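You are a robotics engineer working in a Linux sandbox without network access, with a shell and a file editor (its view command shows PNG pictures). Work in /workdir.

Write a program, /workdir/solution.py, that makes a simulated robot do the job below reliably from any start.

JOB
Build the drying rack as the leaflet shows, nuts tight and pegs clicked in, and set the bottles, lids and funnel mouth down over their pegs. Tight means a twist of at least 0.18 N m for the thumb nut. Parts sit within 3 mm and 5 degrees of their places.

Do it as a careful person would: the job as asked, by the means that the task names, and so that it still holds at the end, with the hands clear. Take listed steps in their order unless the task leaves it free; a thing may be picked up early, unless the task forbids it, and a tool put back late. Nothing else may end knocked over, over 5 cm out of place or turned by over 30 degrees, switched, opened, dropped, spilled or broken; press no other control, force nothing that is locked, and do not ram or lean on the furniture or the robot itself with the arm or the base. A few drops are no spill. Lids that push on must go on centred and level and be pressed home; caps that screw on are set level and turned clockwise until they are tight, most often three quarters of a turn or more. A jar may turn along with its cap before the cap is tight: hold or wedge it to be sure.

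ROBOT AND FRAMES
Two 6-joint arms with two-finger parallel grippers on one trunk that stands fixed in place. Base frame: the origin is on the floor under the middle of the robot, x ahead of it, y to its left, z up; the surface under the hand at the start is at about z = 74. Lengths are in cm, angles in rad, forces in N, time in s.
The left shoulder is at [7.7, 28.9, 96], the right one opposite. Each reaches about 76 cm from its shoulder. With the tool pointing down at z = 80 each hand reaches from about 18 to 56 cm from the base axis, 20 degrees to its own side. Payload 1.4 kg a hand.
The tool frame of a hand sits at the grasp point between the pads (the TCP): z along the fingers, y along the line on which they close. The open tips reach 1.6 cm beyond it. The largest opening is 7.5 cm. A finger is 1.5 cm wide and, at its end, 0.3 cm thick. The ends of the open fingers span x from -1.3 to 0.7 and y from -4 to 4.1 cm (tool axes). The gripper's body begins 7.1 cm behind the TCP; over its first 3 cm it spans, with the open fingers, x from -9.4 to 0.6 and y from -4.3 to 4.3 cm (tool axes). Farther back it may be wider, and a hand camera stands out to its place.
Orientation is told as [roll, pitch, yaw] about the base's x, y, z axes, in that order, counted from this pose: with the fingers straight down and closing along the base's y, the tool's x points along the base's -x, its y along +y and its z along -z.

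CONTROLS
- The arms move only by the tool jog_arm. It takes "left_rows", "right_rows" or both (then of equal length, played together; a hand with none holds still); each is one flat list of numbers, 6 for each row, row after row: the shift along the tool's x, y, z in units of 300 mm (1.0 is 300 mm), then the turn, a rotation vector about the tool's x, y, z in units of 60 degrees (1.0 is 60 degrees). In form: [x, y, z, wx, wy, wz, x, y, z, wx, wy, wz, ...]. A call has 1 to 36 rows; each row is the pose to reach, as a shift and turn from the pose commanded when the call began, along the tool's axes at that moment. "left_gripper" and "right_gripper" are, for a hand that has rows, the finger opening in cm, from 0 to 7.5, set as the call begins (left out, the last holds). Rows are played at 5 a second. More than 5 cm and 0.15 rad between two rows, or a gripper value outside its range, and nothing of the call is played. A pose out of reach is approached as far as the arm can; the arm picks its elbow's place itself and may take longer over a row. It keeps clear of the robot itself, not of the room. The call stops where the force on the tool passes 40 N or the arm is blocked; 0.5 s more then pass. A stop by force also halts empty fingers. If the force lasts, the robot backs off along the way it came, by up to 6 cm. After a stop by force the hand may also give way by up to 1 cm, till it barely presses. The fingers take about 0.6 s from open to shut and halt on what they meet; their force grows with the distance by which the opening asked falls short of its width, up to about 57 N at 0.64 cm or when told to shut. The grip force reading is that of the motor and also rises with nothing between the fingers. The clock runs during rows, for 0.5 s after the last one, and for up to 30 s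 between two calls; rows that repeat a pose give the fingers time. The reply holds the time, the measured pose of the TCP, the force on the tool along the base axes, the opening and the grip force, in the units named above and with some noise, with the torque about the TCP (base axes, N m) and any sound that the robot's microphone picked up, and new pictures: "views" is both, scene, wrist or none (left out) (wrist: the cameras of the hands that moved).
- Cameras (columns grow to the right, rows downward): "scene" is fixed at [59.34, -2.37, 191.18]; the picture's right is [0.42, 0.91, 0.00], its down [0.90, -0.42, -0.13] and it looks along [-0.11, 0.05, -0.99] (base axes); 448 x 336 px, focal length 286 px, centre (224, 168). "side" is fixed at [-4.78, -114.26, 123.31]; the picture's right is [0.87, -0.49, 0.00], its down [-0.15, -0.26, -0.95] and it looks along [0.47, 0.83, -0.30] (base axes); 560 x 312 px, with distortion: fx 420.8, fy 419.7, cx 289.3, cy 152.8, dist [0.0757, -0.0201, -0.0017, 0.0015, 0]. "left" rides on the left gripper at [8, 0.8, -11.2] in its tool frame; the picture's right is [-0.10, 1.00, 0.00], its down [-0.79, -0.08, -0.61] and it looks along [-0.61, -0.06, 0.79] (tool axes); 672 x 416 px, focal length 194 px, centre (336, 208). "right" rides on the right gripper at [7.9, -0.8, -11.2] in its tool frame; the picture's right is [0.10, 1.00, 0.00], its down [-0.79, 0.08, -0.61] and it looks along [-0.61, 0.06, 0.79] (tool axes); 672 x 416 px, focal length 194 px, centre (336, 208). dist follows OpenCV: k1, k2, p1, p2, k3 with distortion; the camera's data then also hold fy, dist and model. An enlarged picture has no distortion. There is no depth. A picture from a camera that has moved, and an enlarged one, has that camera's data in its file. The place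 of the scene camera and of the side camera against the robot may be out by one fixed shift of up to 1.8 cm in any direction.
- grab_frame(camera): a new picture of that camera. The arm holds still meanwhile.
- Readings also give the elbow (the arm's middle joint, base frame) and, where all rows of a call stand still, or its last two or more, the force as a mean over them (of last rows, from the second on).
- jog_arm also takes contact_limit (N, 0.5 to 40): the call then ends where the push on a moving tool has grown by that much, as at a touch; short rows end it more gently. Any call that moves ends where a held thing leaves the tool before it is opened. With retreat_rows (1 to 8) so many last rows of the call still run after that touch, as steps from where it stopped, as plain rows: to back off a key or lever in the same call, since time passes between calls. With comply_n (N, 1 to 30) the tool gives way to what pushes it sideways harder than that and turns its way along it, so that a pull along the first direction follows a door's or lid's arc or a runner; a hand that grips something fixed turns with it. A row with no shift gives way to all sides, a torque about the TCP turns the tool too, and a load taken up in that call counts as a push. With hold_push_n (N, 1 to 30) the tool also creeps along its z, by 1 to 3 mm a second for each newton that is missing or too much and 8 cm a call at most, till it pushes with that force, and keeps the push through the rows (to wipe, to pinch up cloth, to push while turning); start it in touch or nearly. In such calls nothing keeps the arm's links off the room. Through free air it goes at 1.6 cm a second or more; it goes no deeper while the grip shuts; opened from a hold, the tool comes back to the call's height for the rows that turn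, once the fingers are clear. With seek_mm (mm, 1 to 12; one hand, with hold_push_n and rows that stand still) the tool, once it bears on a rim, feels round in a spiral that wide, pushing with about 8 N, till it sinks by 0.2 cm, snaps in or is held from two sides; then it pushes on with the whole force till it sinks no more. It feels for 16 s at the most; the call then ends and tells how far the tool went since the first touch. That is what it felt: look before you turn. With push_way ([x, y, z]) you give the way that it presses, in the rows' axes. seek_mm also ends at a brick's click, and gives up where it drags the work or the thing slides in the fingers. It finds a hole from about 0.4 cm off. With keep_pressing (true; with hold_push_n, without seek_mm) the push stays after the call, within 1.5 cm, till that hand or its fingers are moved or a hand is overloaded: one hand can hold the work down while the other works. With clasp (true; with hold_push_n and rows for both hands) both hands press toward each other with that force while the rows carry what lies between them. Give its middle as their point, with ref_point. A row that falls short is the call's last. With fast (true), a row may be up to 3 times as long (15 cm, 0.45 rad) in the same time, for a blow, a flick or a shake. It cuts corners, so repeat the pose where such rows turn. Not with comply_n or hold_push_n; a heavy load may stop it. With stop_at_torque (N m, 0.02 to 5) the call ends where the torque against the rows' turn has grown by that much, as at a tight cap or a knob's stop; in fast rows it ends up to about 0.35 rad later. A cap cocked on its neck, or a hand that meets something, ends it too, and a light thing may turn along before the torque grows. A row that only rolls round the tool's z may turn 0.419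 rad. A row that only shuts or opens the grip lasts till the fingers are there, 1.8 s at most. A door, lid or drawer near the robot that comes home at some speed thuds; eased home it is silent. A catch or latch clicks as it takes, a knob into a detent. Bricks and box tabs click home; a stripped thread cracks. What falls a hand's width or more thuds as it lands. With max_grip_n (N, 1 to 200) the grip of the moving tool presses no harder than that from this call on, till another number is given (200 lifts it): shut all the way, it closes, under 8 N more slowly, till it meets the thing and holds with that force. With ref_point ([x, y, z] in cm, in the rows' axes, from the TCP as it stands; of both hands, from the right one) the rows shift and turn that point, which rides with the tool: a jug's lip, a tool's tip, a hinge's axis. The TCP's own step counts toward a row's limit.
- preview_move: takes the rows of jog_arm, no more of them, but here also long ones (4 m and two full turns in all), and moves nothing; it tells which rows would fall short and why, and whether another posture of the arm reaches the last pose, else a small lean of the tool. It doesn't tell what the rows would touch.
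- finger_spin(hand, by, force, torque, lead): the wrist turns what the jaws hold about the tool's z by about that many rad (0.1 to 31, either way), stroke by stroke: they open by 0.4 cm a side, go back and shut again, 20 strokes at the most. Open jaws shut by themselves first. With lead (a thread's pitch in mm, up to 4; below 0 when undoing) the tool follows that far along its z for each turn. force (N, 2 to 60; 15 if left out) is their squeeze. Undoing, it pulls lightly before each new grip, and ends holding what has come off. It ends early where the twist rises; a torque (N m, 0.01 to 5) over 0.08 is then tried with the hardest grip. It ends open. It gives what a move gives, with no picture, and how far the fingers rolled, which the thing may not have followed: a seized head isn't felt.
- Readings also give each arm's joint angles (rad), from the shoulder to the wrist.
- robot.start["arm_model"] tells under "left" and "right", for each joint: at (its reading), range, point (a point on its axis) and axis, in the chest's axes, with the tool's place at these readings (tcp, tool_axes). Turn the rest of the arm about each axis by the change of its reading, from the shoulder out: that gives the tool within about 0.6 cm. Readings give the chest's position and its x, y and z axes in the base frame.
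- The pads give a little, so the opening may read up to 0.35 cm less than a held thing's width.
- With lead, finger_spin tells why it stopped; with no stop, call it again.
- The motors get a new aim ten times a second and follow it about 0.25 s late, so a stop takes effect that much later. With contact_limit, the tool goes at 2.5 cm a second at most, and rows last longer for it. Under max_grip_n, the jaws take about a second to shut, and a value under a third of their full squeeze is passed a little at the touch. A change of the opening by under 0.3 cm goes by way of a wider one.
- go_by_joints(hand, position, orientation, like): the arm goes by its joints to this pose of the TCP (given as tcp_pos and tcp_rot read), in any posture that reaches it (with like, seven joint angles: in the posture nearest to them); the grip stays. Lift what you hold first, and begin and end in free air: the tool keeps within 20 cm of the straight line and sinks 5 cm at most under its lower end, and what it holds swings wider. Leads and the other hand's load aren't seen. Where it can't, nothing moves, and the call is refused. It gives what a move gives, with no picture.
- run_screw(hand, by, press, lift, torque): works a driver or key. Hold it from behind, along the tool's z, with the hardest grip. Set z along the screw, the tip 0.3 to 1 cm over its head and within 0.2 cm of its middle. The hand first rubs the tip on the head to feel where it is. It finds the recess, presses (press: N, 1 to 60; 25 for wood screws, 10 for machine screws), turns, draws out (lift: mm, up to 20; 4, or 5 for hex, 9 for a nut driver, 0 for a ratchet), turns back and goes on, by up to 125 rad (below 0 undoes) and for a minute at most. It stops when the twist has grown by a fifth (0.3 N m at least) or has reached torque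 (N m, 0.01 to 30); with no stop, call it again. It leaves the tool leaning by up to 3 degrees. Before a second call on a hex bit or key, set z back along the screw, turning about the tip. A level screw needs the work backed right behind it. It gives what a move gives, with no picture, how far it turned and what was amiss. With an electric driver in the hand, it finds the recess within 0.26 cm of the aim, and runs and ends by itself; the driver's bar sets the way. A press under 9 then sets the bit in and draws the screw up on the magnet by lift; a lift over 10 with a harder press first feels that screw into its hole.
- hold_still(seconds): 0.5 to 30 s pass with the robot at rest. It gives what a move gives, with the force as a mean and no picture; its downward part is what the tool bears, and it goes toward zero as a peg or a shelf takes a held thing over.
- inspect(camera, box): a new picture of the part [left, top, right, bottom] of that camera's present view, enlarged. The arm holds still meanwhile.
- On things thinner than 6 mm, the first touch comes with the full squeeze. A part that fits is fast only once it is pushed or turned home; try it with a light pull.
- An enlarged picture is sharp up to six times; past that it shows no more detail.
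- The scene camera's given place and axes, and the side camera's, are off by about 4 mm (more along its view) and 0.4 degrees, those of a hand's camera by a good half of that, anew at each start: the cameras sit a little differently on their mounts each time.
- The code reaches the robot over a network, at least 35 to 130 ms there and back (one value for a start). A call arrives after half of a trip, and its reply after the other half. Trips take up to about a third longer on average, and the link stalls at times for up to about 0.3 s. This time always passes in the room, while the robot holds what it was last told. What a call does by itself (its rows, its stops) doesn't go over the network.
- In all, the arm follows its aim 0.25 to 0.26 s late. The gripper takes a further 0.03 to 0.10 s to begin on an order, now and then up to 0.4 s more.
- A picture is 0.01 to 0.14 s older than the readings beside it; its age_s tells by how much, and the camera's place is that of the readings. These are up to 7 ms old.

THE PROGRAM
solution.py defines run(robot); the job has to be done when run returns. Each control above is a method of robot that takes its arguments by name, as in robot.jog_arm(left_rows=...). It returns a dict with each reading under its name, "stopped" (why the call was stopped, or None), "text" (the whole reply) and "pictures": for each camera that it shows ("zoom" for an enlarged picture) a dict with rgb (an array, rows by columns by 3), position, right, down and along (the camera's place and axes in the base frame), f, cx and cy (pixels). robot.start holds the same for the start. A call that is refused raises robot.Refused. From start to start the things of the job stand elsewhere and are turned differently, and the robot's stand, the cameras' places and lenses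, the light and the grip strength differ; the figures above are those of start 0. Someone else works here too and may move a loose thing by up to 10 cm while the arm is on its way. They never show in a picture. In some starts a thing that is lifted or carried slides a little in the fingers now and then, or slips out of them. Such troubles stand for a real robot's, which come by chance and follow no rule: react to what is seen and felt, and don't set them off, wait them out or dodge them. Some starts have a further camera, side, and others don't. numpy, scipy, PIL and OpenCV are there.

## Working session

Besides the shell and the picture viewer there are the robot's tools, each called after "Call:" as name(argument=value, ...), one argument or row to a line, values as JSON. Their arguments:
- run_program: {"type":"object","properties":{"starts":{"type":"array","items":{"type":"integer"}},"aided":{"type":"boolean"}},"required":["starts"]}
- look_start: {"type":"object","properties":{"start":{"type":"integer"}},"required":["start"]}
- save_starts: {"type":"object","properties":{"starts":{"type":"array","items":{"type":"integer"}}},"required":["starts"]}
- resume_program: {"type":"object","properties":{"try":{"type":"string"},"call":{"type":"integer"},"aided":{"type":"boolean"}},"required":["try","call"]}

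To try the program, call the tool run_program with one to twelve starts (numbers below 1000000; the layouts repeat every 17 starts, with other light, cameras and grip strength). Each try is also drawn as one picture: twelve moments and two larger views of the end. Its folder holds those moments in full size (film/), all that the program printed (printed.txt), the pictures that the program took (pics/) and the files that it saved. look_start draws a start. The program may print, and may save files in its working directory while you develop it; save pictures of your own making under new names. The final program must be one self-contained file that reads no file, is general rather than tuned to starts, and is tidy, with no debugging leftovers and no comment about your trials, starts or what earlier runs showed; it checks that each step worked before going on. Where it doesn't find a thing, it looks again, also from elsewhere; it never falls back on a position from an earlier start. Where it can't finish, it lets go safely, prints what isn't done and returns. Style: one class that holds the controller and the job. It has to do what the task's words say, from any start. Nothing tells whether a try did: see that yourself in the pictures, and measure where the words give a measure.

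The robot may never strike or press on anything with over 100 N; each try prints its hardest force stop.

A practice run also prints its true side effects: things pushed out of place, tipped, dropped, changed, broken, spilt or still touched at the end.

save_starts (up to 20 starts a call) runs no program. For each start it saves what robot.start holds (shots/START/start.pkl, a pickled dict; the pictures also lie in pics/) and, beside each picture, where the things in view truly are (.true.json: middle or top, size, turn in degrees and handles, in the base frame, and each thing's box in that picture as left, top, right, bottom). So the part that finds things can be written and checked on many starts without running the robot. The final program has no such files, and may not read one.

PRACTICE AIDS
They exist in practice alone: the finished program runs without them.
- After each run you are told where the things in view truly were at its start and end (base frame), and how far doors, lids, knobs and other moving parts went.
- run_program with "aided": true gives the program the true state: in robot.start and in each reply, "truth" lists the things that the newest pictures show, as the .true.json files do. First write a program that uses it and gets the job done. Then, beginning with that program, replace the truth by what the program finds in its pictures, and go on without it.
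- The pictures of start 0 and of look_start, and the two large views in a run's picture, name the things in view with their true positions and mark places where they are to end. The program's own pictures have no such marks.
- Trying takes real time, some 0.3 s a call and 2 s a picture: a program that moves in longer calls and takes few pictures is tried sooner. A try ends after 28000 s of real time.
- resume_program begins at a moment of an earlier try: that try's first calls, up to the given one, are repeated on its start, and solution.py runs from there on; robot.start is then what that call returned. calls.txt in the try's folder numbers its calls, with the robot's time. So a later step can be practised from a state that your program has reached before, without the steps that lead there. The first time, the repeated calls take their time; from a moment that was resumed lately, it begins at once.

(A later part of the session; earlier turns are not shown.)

```bash
cd /workdir; wc -l src/* dev/*.py dev/*.sh; ls runs | tail -10
```

```text
    45 src/10_head.py
    84 src/15_helpers.py
   132 src/17_shapes.py
    30 src/20_init.py
   200 src/30_arm.py
   214 src/40_vision.py
    90 src/45_calib.py
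   136 src/50_find.py
   130 src/55_survey.py
   151 src/60_plan.py
   252 src/70_hand.py
   204 src/80_job.py
     3 src/99_run.py
    58 dev/base0.py
    42 dev/cal1.py
    41 dev/cal2.py
    40 dev/cam.py
    13 dev/data.py
    49 dev/dbg.py
    27 dev/det.py
    12 dev/det1.py
     6 dev/ed.py
    45 dev/fitshape.py
    21 dev/grid.py
    19 dev/k0.py
    65 dev/kin.py
    10 dev/mont.py
    72 dev/off.py
    39 dev/plans.py
  1671 dev/sol.py
    22 dev/stiff.py
     3 dev/t_a.py
    17 dev/t_b.py
    29 dev/t_data.py
     3 dev/brief.sh
     5 dev/build.sh
     2 dev/last.sh
  3982 total
028_start13
029_start13
030_start13
031_start9
032_start7
033_start0
033_start13
034_start0
034_start13
034_start5
```

```bash
cd /workdir; cat src/10_head* src/15_helpers* src/17_shapes* src/20_init* src/30_arm*
```

```text
"""Builds the drying rack with two soft arms and puts the bottles, funnel and lids on it.

Lengths are in cm and angles in rad. Poses are 4 x 4 matrices in the base frame. A round part's
frame has its origin in the end that is to point down, and its z along the part.
"""
import itertools
from collections import Counter
from contextlib import suppress
from types import SimpleNamespace as Record

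import cv2
import numpy as np
from scipy.optimize import least_squares
from scipy.spatial import ConvexHull
from scipy.spatial.transform import Rotation

DEG = np.pi / 180
UP = np.array([0.0, 0.0, 1.0])
TABLE = 74.0
CELL = 0.25
DICE = np.random.default_rng(0).standard_normal((600, 6)) * np.linspace(0, 1.4, 600)[:, None]
GRID = np.stack(np.meshgrid(np.arange(12, 88, CELL), np.arange(-78, 78, CELL), indexing="ij"), -1)

# The arms. Joints are counted alike on both: yaw, shoulder, elbow, wrist pitch, wrist yaw, roll.
SIDE = {"left": 1.0, "right": -1.0}
LINKS = np.array([[0, 0, 0], [2, 0, 0], [0, 0, 26.4], [24.5, 0, 6], [7.4, 0, 0], [0, 0, 0]], float)
JOINT_AXES = (2, 1, 1, 1, 2, 0)
JOINT_LOW = np.array([-1.9, -1.53, -1.06, -1.535, -1.535, -2.055])
JOINT_HIGH = np.array([1.9, 2.05, 1.48, 1.535, 1.535, 2.055])
FLANGE = np.array([[0, 0, 1, 16.63], [0, 1, 0, 0], [-1, 0, 0, -4.4], [0, 0, 0, 1]], float)
FINGERS_DOWN = np.diag([-1.0, 1.0, -1.0])
LINK_MASSES = (0.0, 1.24, 0.85, 0.46, 0.35, 0.65)  # kg
STIFFNESS = np.array([80.0, 80.0, 80.0, 20.0, 20.0, 9.0])  # N m / rad
DEAD_BAND = np.array([0.23, 0.22, 0.24, 0.38, 0.34, 0.32]) * DEG  # of an unloaded joint, from its friction
LOAD_BAND = 0.06 * DEG  # added to that per N m
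FLEX = np.array([0.0, 0.05, 0.1, 0.6, 0.6, 0.0]) * DEG  # unread bending per N m
YAW_PLAY = 0.16 * DEG  # unread backlash of the first joint, to either side
BASE_TILT = np.array([0, 0, 0, 0, -0.8 * DEG, 0])
PARKED = np.array([1.15, -0.25, 0.35, 1.25, 0.0, 0.0])
# From where a hand looks the table over: ahead of and beside the pan, height, yaw outward and tilt.
STATIONS = ((-19, 44, 95, 10, 0), (-5, 38, 94, 45, 25), (1, 34, 94, 0, 25), (-6, 28, 95, -65, 15), (-5, 18, 94, -20, 25),
            (-12, 14, 94, 45, 20), (-20, 16, 96, -15, 0))
CAMERAS = {"left": [7.96, 0.78, -11.21, -0.496, -0.548, 1.602], "right": [7.94, -0.79, -11.16, -0.533, -0.484, 1.415]}



def unit(v):
    return v / np.sqrt((v * v).sum(-1, keepdims=True) + 1e-24)


def turn(vector):
    """The rotation matrices of rotation vectors."""
    return Rotation.from_rotvec(vector).as_matrix()


def frame(position=(0, 0, 0), rotation=np.eye(3)):
    """Poses from positions and rotation matrices."""
    position, rotation = np.asarray(position, float), np.asarray(rotation, float)
    pose = np.zeros(np.broadcast_shapes(position.shape[:-1], rotation.shape[:-2]) + (4, 4))
    pose[..., :3, :3], pose[..., :3, 3], pose[..., 3, 3] = rotation, position, 1
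    return pose


def invert(pose):
    back = np.swapaxes(pose[..., :3, :3], -1, -2)
    return frame(-(back @ pose[..., :3, 3:])[..., 0], back)


def carry(pose, points):
    """Points given in a pose's frame, in the frame that the pose is given in."""
    points = np.asarray(points, float)
    moved = np.atleast_2d(points) @ np.swapaxes(pose[..., :3, :3], -1, -2) + pose[..., None, :3, 3]
    return moved[..., 0, :] if points.ndim == 1 else moved


def raised(pose, height):
    return frame(height * UP) @ pose


def nudged(pose, step):
    """A pose shifted by step[:3] and turned about its own origin by step[3:], in base axes."""
    step = np.asarray(step, float)
    return frame(pose[..., :3, 3] + step[..., :3], turn(step[..., 3:]) @ pose[..., :3, :3])


def difference(goal, pose):
    """The step that nudges pose into goal."""
    spin = Rotation.from_matrix(goal[..., :3, :3] @ np.swapaxes(pose[..., :3, :3], -1, -2))
    return np.concatenate([goal[..., :3, 3] - pose[..., :3, 3], spin.as_rotvec()], -1)


def along(position, axis):
    """A pose whose z is the given axis."""
    axis = unit(np.asarray(axis, float))
    side = unit(np.cross([0, 1, 0] if abs(axis[2]) > 0.9 else UP, axis))
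    return frame(position, np.stack([side, np.cross(axis, side), axis], 1))


def level(x, y, z, yaw=0.0):
    return frame([x, y, z], turn(yaw * UP))


def yaw_of(pose):
    return np.arctan2(pose[1, 0], pose[0, 0])


def spread(shift, spin, rise=None, yaw=None):
    """The covariance of a pose from its deviations: sideways, tilting, and up and about the vertical."""
    return np.diag(np.square([shift, shift, shift if rise is None else rise, spin, spin, spin if yaw is None else yaw]))


def swung(doubt, pivot, pose):
    """The covariance of a pose that rides on a pivot with this covariance."""
    lever = np.eye(6)
    lever[:3, 3:] = np.cross(np.eye(3), pose[:3, 3] - pivot[:3, 3]).T
    return lever @ doubt @ lever.T


def disc(radius):
    """A round patch of the grid's cells."""
    return cv2.getStructuringElement(cv2.MORPH_ELLIPSE, (2 * round(radius / CELL) + 1,) * 2)


def peaks(values, apart, count, least):
    """The indices of the highest local maxima of a map."""
    tops = np.argwhere((values >= cv2.dilate(values, np.ones((2 * apart + 1,) * 2, np.uint8))) & (values > least))
    return tops[np.argsort(-values[tuple(tops.T)])[:count]]


def solid(corners):
    """A convex piece of a shape: its corners, its planes, and its edges with the two planes of each."""
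    corners = np.asarray(corners, float)
    hull = ConvexHull(corners)
    planes, names = np.unique(hull.equations.round(6), axis=0, return_inverse=True)
    names = names.ravel()
    faces, places = np.nonzero(names[:, None] < names[hull.neighbors])
    ends = hull.simplices[faces[:, None], (places[:, None] + [1, 2]) % 3]
    middle = (corners.min(0) + corners.max(0)) / 2
    return Record(corners=corners, planes=planes, edges=corners[ends], middle=middle,
                  sides=np.c_[names[faces], names[hull.neighbors[faces, places]]],
                  radius=np.linalg.norm(corners - middle, axis=1).max())


def circle(count):
    angles = (np.arange(count) + 0.5) * 2 * np.pi / count
    return np.c_[np.cos(angles), np.sin(angles), np.zeros(count)]


def lathe(*profile, sides=36, at=(0, 0, 0)):
    """A round piece from pairs of height and radius."""
    return solid(np.vstack([circle(sides) * radius + height * UP + at for height, radius in profile]))


def box(xs, ys, zs):
    return solid(list(itertools.product(xs, ys, zs)))


def basin(length, width, corner, height, flare):
    centres = np.sign(circle(32)) * [length / 2 - corner, width / 2 - corner, 0]
    return solid(np.vstack([centres + circle(32) * corner + height * UP, centres + circle(32) * (corner - flare)]))


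def skin(piece, spacing):
    """Points spread over a piece's surface."""
    low, high = piece.corners.min(0), piece.corners.max(0)
    axes = [np.linspace(a, b, 2 + int((b - a) / spacing)) for a, b in zip(low, high)]
    points = np.array(list(itertools.product(*axes)))
    depths = (points @ piece.planes[:, :3].T + piece.planes[:, 3]).max(1)
    return np.vstack([points[(depths > -0.6) & (depths < 0.3)], piece.corners[::1 + len(piece.corners) // 30]])


def shape(tint, *pieces, holes=(), crisp_above=-np.inf):
    """Tint weighs the logarithms of red, green and blue so that the thing outscores what is around it."""
    corners = np.vstack([piece.corners for piece in pieces])
    middle = (corners.min(0) + corners.max(0)) / 2
    return Record(tint=np.array(tint, float), pieces=pieces, holes=np.reshape(holes, (-1, 4)), corners=corners,
                  crisp_above=crisp_above, length=corners[:, 2].max(), radius=np.linalg.norm(corners[:, :2], axis=1).max(),
                  middle=middle, bound=np.linalg.norm(corners - middle, axis=1).max())


# The deck's frame lies in its top face, with x along it and y toward the row of four holes.
# The pan's frame has the same axes as the seated deck, and lies on the table.
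STUD_HOLES = [(x, 0.0, 0.0) for x in (14.2, -14.2)]
LONG_HOLES = [(x, 3.1, 0.0) for x in (-9.3, -3.1, 3.1, 9.3)]
SHORT_HOLES = [(x, -3.8, 0.0) for x in (-7.0, 0.0, 7.0)]
TAB = np.array([0, -0.5, 0])
BLOCK_HOLES = [(-2.6, y, 0.0) for y in (7.5, 2.5, -2.5)] + [(2.6, y, 0.0) for y in (7.5, 2.5, -2.5, -7.5)]
LANDMARK_HEIGHTS = {"pan": TABLE, "deck": TABLE + 1.8, "block": TABLE + 1.95}
TRAYS = {"deck": (0, 4.8, 0), "block": (-2.7, 0, 0)}  # the middle of the tray that each lies on, in its frame
COUNTS = {"funnel": 1, "lid": 3, "bottle": 3, "nut": 2, "short peg": 3, "long peg": 4}
BULGES = {"deck": 1.0, "funnel": 1.0, "lid": 1.3, "bottle": 4.8, "nut": 1.0, "short peg": 1.5, "long peg": 1.5}  # along a part
SURE = {"funnel": 0.33, "lid": 0.35, "bottle": 0.35, "nut": 0.35, "short peg": 0.4, "long peg": 0.3}
STEPS = ([("deck", (0, 0, 0))] + [("nut", hole) for hole in STUD_HOLES] + [("long peg", hole) for hole in LONG_HOLES]
         + [("short peg", hole) for hole in SHORT_HOLES] + [("funnel", LONG_HOLES[3])]
         + [("bottle", hole) for hole in LONG_HOLES[:3]] + [("lid", hole) for hole in SHORT_HOLES])
DECK_HEIGHT = 2.8  # of the seated deck's top over the table
CLOSE = {"deck": 0.4, "funnel": 0.3, "lid": 0.3, "bottle": 0.3, "nut": 0.3, "short peg": 0.3, "long peg": 0.2}
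STEM = lathe((0, 0.37), (0.11, 0.465), (1.05, 0.465))
COLLAR = lathe((1.0, 0.95), (1.9, 0.95), (2.2, 0.45))
SHAPES = {
    "pan": shape([-0.8, -0.8, -0.8], basin(34, 15.6, 2.5, 2.0, 0.3), crisp_above=1.8),
    "stud": shape([0, 0, 0], lathe((2.0, 0.4), (4.0, 0.4), sides=8)),
    "deck": shape([-1.2, 2.4, -1.2], box((-15.8, 15.8), (-6.38, 6.38), (-1.2, 0)), box((-2.1, 2.1), (-1, 0), (0, 2)),
                  holes=[hole + (0.46,) for hole in STUD_HOLES] + [hole + (0.485,) for hole in LONG_HOLES + SHORT_HOLES]),
    "block": shape([1.5, 0, -1.5], box((-4.19, 4.19), (-9.81, 9.81), (-1.33, 0)), holes=[hole + (0.52,) for hole in BLOCK_HOLES]),
    "tray": shape([0, 0, 0], box((-17.3, 17.3), (-12.3, 12.3), (0, 0.6)),
                  *[box((-17.3, 17.3), (12.3 * side, 11.9 * side), (0, 0.9)) for side in (1, -1)],
                  *[box((17.3 * side, 16.9 * side), (-12.3, 12.3), (0, 0.9)) for side in (1, -1)]),
    "leaflet": shape([0, 0, 0], solid([(x, y, z) for x, z in ((0, 0), (14.7, 26.6), (16, 0)) for y in (-21.2, 21.2)])),
    "plan": shape([-0.8, -0.8, -0.8], solid([(0.485 * slope + thick, y, 0.875 * slope) for slope in (1.4, 8.3)
                                             for y in (-18, -2.5) for thick in (0, 0.05)])),  # printed on the leaflet
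    "stand": shape([0, 0, 0], box((-15, 15.3), (-41.5, 41.5), (80, 89.3)),
                   *[lathe((89, 6), (100, 6), sides=12, at=(6, y, 0)) for y in (-30, 30)]),
    "nut": shape([-0.7, -0.7, -0.7], lathe((0, 0.8), (0.55, 0.8)), lathe((0.5, 1.385), (1.6, 1.385)),
                 holes=[(0, 0, 1.6, 0.42)]),
    "long peg": shape([0, 0, 0], STEM, COLLAR, lathe((2.1, 0.445), (6.51, 0.4), (6.75, 0.28)), holes=[(0, 0, 1.9, -0.95)]),
    "short peg": shape([0.8, 0.4, -1.2], STEM, COLLAR, lathe((2.1, 0.46), (3.0, 0.385), (3.28, 0.27)), holes=[(0, 0, 1.9, -0.95)]),
    "bottle": shape([-2.5, 0.5, 2.0], lathe((0, 1.48), (1.2, 1.48)), lathe((1.1, 1.48), (2.03, 2.12), (8.72, 2.12))),
    "funnel": shape([1.6, -1.0, -0.6], lathe((0, 2.64), (0.5, 2.6), (3.76, 0.6)), lathe((3.66, 0.6), (6.6, 0.53))),
    "lid": shape([-1.0, -0.6, 1.6], lathe((0, 1.77), (2.52, 1.77), (2.68, 1.64))),
    "fingertips": shape([-0.8, -0.8, -0.8], *[solid([(x, side * (3.786 + y), z) for z, thick, back in ((1.6, 0.256, -0.62), (-0.6, 0.655, -2.47))
                                                     for x in (0.52, back) for y in (0, thick)]) for side in (1, -1)], crisp_above=-0.3),
}

# The hand in the tool frame. The profile of a finger is its thickness and its back edge along z.
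PROFILE = ((1.6, 0.26, -0.62), (0.9, 0.39, -1.2), (0.0, 0.55, -1.97), (-1.0, 0.8, -2.85), (-2.2, 1.2, -4.2),
           (-3.5, 1.7, -6.2), (-4.6, 2.2, -8.6), (-5.4, 2.4, -9.6), (-7.0, 2.4, -9.6))
FINGER = [solid([(x, y, z) for z, thick, back in part for x in (0.52, back) for y in (0, thick)])
          for part in (PROFILE[:5], PROFILE[4:])]
PALM = box((-9.6, 0.6), (-4.3, 4.3), (-8.3, -7.0))
WRIST = lathe((-19, 3.2), (-8.3, 2.9), sides=12, at=(-4.4, 0, 0))
TIP_POINTS, ROOT_POINTS = (np.array([(x, y, z) for z, thick, back in part for y in (0, thick)
                                     for x in np.linspace(0.52, back, 2 + int(-back * density))])
                           for part, density in ((PROFILE[:4], 1.3), (PROFILE[4:], 0.5)))
CAMERA_POINTS = np.array([(x, y, z) for y in (-1.9, 0, 1.9) for x, z in
                          ((9.8, -12.1), (8.8, -10.9), (8.6, -13.2), (7.4, -11.7), (5, -11.6), (2.5, -11.6), (0, -11.6))])
BODY_POINTS = np.vstack([skin(PALM, 2.2), skin(WRIST, 2.6), CAMERA_POINTS])

# Where a part may be pinched: from and to which height, and its radius there.
BANDS = {"deck": [(0.1, 2.0, 0.5)], "nut": [(0.5, 1.6, 1.37)], "long peg": [(2.3, 6.4, 0.43), (1.0, 1.9, 0.95)],
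         "short peg": [(2.2, 3.05, 0.42), (1.0, 1.9, 0.95)], "bottle": [(2.2, 8.6, 2.12)], "funnel": [(3.9, 6.5, 0.57)],
         "lid": [(0.0, 2.5, 1.77)]}
PAD_SPOTS = ((-0.25, 0, 0.2), (-0.1, 0, 0.7), (-0.05, 0, 1.1), (0.2, 0, 1.3), (-0.3, 0, 1.3))  # where a pinch is centred
TILTS = np.r_[np.arange(-180, -60, 15), np.arange(-60, 46, 7.5), 49, 52, 55, np.arange(60, 180, 15)] * DEG  # against a part
LEANS = {"funnel": 19 * DEG, "long peg": 6.5 * DEG}  # of a lying part's axis
WIDE, NARROW = 2.2, 1.0  # how far the fingers open beyond a part's width
REGRIP = 1.5  # the drawback of putting a part down on its way
PITCH = 0.125  # of the studs' thread
NUT_REST = 0.7  # how far above the deck a nut rests before it is turned
TIGHT = 0.42  # the twist in N m that a nut must resist; up to 0.15 of it is the arm's own friction
COVERS = {"bottle": 5.75, "funnel": 5.75, "lid": 2.3}  # the height of the peg that a part goes over


def lying_poses(kind, place, floor, count):
    """A part lying on a floor with its middle over a place, pointing this many ways, toward the robot first."""
    form, lean, poses = SHAPES[kind], LEANS.get(kind, 0.0), []
    for yaw in np.pi + np.arange(count) * 2 * np.pi / count:
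        pose = along([0, 0, 0], turn(yaw * UP) @ [np.cos(lean), 0, -np.sin(lean)])
        pose[:3, 3] = np.r_[place - pose[:2, 2] * form.length / 2, floor - carry(pose, form.corners)[:, 2].min()]
        poses.append(pose)
    return poses
class Failed(Exception):
    """A step of the job could not be done."""


class Mishap(Exception):
    """Something went otherwise than planned, and is worth another try."""


class DryingRack:
    """The controller and the job."""

    def __init__(self, robot):
        self.robot = robot
        self.arms = {name: Record(name=name, joints=np.zeros(6), offsets=np.zeros(6), base=np.zeros(6), mount=np.zeros(6), play=0.0,
                                  camera=nudged(np.eye(4), CAMERAS[name]), bias=np.zeros(6), lean=np.zeros(6), held=None, adrift=False) for name in SIDE}
        self.heard = ""
        self.scene_error = np.zeros(6)
        self.things = [Record(kind="stand", pose=np.eye(4), state="fixed")]
        self.pan = self.deck = None
        self.done, self.rounds = {}, 0
        self.empty_places, self.tried, self.shunned = [], [], []
        self.grasp_sets = {}
        self.lenses = {}
        self.read(robot.start)
        for name, arm in self.arms.items():
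            arm.command, arm.play = arm.joints.copy(), 0.0
            self.lenses[name] = self.keep(robot.start["pictures"][name], arm)
            arm.lens_place = carry(invert(self.forward(name, arm.joints)), self.lenses[name].told[:3, 3])
        self.lenses["scene"] = self.keep(robot.start["pictures"]["scene"])

    # ------------------------------------------------------------------ kinematics

    @staticmethod
    def joint_frames(hand, joints):
        """The frames of the six joints and, last, of the tool. Works on stacks of postures."""
        joints = np.asarray(joints, float)
        pose, frames = frame([6, 30 * SIDE[hand], 96]), []
        for index, axis in enumerate(JOINT_AXES):
            link = frame(np.broadcast_to(LINKS[index], joints.shape[:-1] + (3,)))
            a, b = (axis + 1) % 3, (axis + 2) % 3
            link[..., a, a] = link[..., b, b] = np.cos(joints[..., index])
            link[..., b, a] = np.sin(joints[..., index])
            link[..., a, b] = -link[..., b, a]
            pose = pose @ link
            frames.append(pose)
        return frames + [pose @ FLANGE]

    def forward(self, hand, joints):
        return self.joint_frames(hand, joints)[-1]

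    @staticmethod
    def inverse(hand, tool):
        """The joint angles that give tool poses, and how far these keep from the joints' ends."""
        wrist = (tool @ invert(FLANGE))[..., :3, 3] - [6, 30 * SIDE[hand], 96]
        yaw = np.arctan2(wrist[..., 1], wrist[..., 0])
        cos, sin = np.cos(yaw), np.sin(yaw)
        x, y, z = (tool[..., :3, index] for index in range(3))
        swing = np.arcsin(np.clip(cos * z[..., 1] - sin * z[..., 0], -1, 1))
        pitch = np.arctan2(-z[..., 2], cos * z[..., 0] + sin * z[..., 1])
        normal = np.stack([np.sin(pitch) * cos, np.sin(pitch) * sin, np.cos(pitch)], -1)
        roll = np.arctan2((y * normal).sum(-1), -(x * normal).sum(-1))
        out = np.hypot(wrist[..., 0], wrist[..., 1]) - LINKS[1, 0] - LINKS[4, 0] * np.cos(pitch)
        high = wrist[..., 2] + LINKS[4, 0] * np.sin(pitch)
        upper, lower = np.linalg.norm(LINKS[2:4], axis=1)
        bend = np.arccos(np.clip((out ** 2 + high ** 2 - upper ** 2 - lower ** 2) / (2 * upper * lower), -1, 1))
        shoulder = np.arctan2(out, high) - np.arctan2(lower * np.sin(bend), upper + lower * np.cos(bend))
        elbow = bend - np.arctan2(LINKS[3, 0], LINKS[3, 2])
        joints = np.stack([yaw, shoulder, elbow, pitch - shoulder - elbow, swing, roll], -1)
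        return joints, np.minimum(joints - JOINT_LOW, JOINT_HIGH - joints).min(-1)

    def jacobian(self, hand, joints, point):
        """Shift (cm) of a point given in the tool's frame, and the tool's turn, per rad of each joint."""
        frames = self.joint_frames(hand, joints)
        axes = np.array([frames[index][:3, axis] for index, axis in enumerate(JOINT_AXES)])
        levers = carry(frames[6], point) - np.array([pose[:3, 3] for pose in frames[:6]])
        return np.hstack([np.cross(axes, levers), axes]).T

    def loads(self, hand, joints):
        """The torque of the arm's own weight on each joint."""
        frames = self.joint_frames(hand, joints)
        origins = [pose[..., :3, 3] for pose in frames]
        middles = [(origins[index] + origins[index + 1]) / 2 for index in range(5)]
        middles.append(carry(frames[5], [7, 0, 0]))
        torques = []
        for index, axis in enumerate(JOINT_AXES):
            moment = sum(LINK_MASSES[k] * (middles[k] - origins[index]) for k in range(index, 6))
            torques.append((np.cross(moment, -0.0981 * UP) * frames[index][..., :3, axis]).sum(-1))
        return np.stack(torques, -1)

    def true_joints(self, arm, joints):
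        return joints + arm.offsets + FLEX * self.loads(arm.name, joints) + np.eye(6)[0] * arm.play

    @staticmethod
    def footing(arm):
        """What takes an arm from where it is told to stand to where it truly stands."""
        foot = frame([6, 30 * SIDE[arm.name], 96])
        return nudged(foot, arm.base + BASE_TILT) @ invert(foot)

    def tool(self, arm, joints=None):
        """Where the tool truly is, now or at these joint readings."""
        return self.footing(arm) @ self.forward(arm.name, self.true_joints(arm, arm.joints if joints is None else joints))

    def joints_for(self, arm, tool):
        """The joint readings at which the tool truly has these poses, and their room to the ends."""
        joints, room = self.inverse(arm.name, invert(self.footing(arm)) @ tool)
        joints = joints - arm.offsets - FLEX * self.loads(arm.name, joints)
        return joints, np.minimum(room + 0.05, np.minimum(joints - JOINT_LOW, JOINT_HIGH - joints).min(-1))

    # ------------------------------------------------------------------ motion

    def note_joints(self, arm, joints):
        arm.play = np.clip(arm.play - (joints[0] - arm.joints[0]), -YAW_PLAY, YAW_PLAY)
        arm.joints = joints

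    def read(self, reply):
        """Takes in the readings of a reply."""
        self.reply = reply if "time_s" in reply else self.reply
        self.heard += "".join(line for line in reply["text"].lower().splitlines() if "heard" in line)
        for name, arm in self.arms.items():
            if name + "_tcp_pos" in reply:
                rotation = Rotation.from_euler("xyz", reply[name + "_tcp_rot"]).as_matrix() @ FINGERS_DOWN
                self.note_joints(arm, self.inverse(name, frame(reply[name + "_tcp_pos"], rotation))[0])
                arm.gap, arm.angles = reply[name + "_finger_gap"], reply[name + "_joint angles"]
                arm.force = np.array(reply[name + "_ft_force"])
                arm.moment = np.array(reply[name + "_moment"])
        return reply

    def play(self, arm, commands, grip=None, **options):
        """Sends joint commands, one a row, as rows of jog_arm. Tells whether all of them ran."""
        commands = np.clip(np.atleast_2d(commands), JOINT_LOW, JOINT_HIGH)
        poses = self.forward(arm.name, np.vstack([arm.command, commands]))
        steps = difference(poses[1:], poses[:-1])
        pieces = np.ceil(np.maximum(np.linalg.norm(steps[:, :3], axis=1) / 4.8,
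                                    np.linalg.norm(steps[:, 3:], axis=1) / 0.144) + 1e-6).astype(int)
        commands = np.vstack([np.linspace(a, b, count + 1)[1:] for a, b, count
                              in zip(np.vstack([arm.command, commands]), commands, pieces)])
        if grip is not None:
            options[arm.name + "_gripper"] = float(np.clip(grip, 0, 7.5))
        while len(commands):
            poses = invert(self.forward(arm.name, arm.command)) @ self.forward(arm.name, commands[:36])
            rows = difference(poses, np.eye(4))
            far = np.flatnonzero(np.linalg.norm(rows[:, 3:], axis=1) > 2.7)
            rows = rows[:far[0]] if len(far) else rows
            options[arm.name + "_rows"] = (rows / np.repeat([30, 60 * DEG], 3)).ravel().tolist()
            reply = self.read(self.robot.jog_arm(**options))
            arm.command, commands = commands[len(rows) - 1], commands[len(rows):]
            if reply["stopped"] or "out of reach" in reply["text"]:
                self.log("STOP", reply["stopped"], "|", [line for line in reply["text"].splitlines() if "reach" in line or "stop" in line])
                arm.command, arm.bias, arm.lean, arm.adrift = arm.joints.copy(), np.zeros(6), np.zeros(6), True
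                if "stop_at_torque" in options:
                    return False
                raise Mishap(reply["stopped"] or "a pose was out of reach")
        return True

    def follow(self, arm, path, speed=20.0, grip=None, rest=0, learn=0.12, push=None, **options):
        """Moves through postures, easing in and out, with the command led ahead of the friction.

        Push is a point on the tool and the downward forces there at the start and the end, in N.
        """
        path = np.vstack([arm.joints, path])
        dense = np.vstack([path[:1]] + [np.linspace(a, b, 7)[1:] for a, b in zip(path, path[1:])])
        poses = self.forward(arm.name, dense)
        steps = difference(poses[1:], poses[:-1])
        clock = np.r_[0, np.cumsum(1e-6 + np.maximum(np.linalg.norm(steps[:, :3], axis=1) / speed,
                                                     np.linalg.norm(steps[:, 3:], axis=1) / 0.68))]
        ramp = min(0.5, clock[-1])
        times = np.linspace(0, clock[-1] + ramp, int(np.ceil((clock[-1] + ramp) * 5)) + 1)[1:]
        done = (times ** 2 - np.maximum(times - ramp, 0) ** 2 - np.maximum(times - clock[-1], 0) ** 2) / (2 * ramp)
        wanted = np.stack([np.interp(done, clock, dense[:, index]) for index in range(6)], 1)
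        commands, turning_point, lean = [], arm.joints.copy(), arm.lean.copy()
        bands = DEAD_BAND + LOAD_BAND * np.abs(self.loads(arm.name, wanted))
        for joints, band in zip(wanted, bands):
            moved = np.abs(joints - turning_point) > 0.035 * DEG
            lean = np.where(moved, np.sign(joints - turning_point), lean)
            turning_point = np.where(moved, joints, turning_point)
            commands.append(joints + arm.bias + lean * band)
        commands = np.array(commands + commands[-1:] * rest)
        if push is not None:
            forces = np.interp(np.arange(1, len(commands) + 1), [0, max(1, len(commands) - 1)], push[1:])
            for command, force in zip(commands, forces):
                command += force * self.torques(arm, command, push[0]) / STIFFNESS
        if not self.play(arm, commands, grip, **options):
            return False
        arm.lean = lean
        if push is None:
            arm.bias = arm.bias + learn * np.clip(wanted[-1] - arm.joints, -1.5 * DEG, 1.5 * DEG)
        return True

    def line(self, arm, goal, start=None):
        """The postures on a straight way of the tool."""
        start = self.tool(arm) if start is None else start
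        step = difference(goal, start)
        count = 1 + int(np.linalg.norm(step[:3]) / 1.5 + np.linalg.norm(step[3:]) / 0.15)
        path = self.joints_for(arm, nudged(start, np.arange(1, count + 1)[:, None] / count * step))[0]
        shift = path[-1, 0] - arm.joints[0] - arm.play
        path[:, 0] -= -np.sign(shift) * YAW_PLAY if abs(shift) > 0.035 * DEG else arm.play
        return path

    def slide(self, arm, goal, speed=8.0, **options):
        return self.follow(arm, self.line(arm, goal), speed, **options)

    def settle(self, arm, goal, within=0.17, tries=3):
        """Goes straight to a goal in free air, and corrects the tool's place till it is this near."""
        aim = goal
        for _ in range(tries):
            self.slide(arm, aim, 6.0, rest=1, learn=0.0)
            miss = difference(goal, self.tool(arm))
            if np.linalg.norm(miss[:3]) < within:
                break
            aim = nudged(aim, 0.7 * miss)

    def torques(self, arm, joints, point):
        """The joints' torques with which a point on the tool presses down with 1 N."""
        return -self.jacobian(arm.name, joints, point)[2] / 100

    def fingers(self, arm, gap, **options):
        self.play(arm, [arm.command] * 2, gap, **options)

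    def anchor(self, arm):
        """Makes the pose that the robot holds as commanded known again. Only in free air."""
        tool = self.forward(arm.name, arm.joints)
        angles = Rotation.from_matrix(tool[:3, :3] @ FINGERS_DOWN).as_euler("xyz")
        command = arm.joints.copy()
        try:
            self.read(self.robot.go_by_joints(hand=arm.name, position=tool[:3, 3].tolist(), orientation=angles.tolist(),
                                              like=arm.angles))
        except self.robot.Refused:
            return
        arm.command, arm.bias, arm.lean, arm.adrift = command, np.zeros(6), np.zeros(6), False
```

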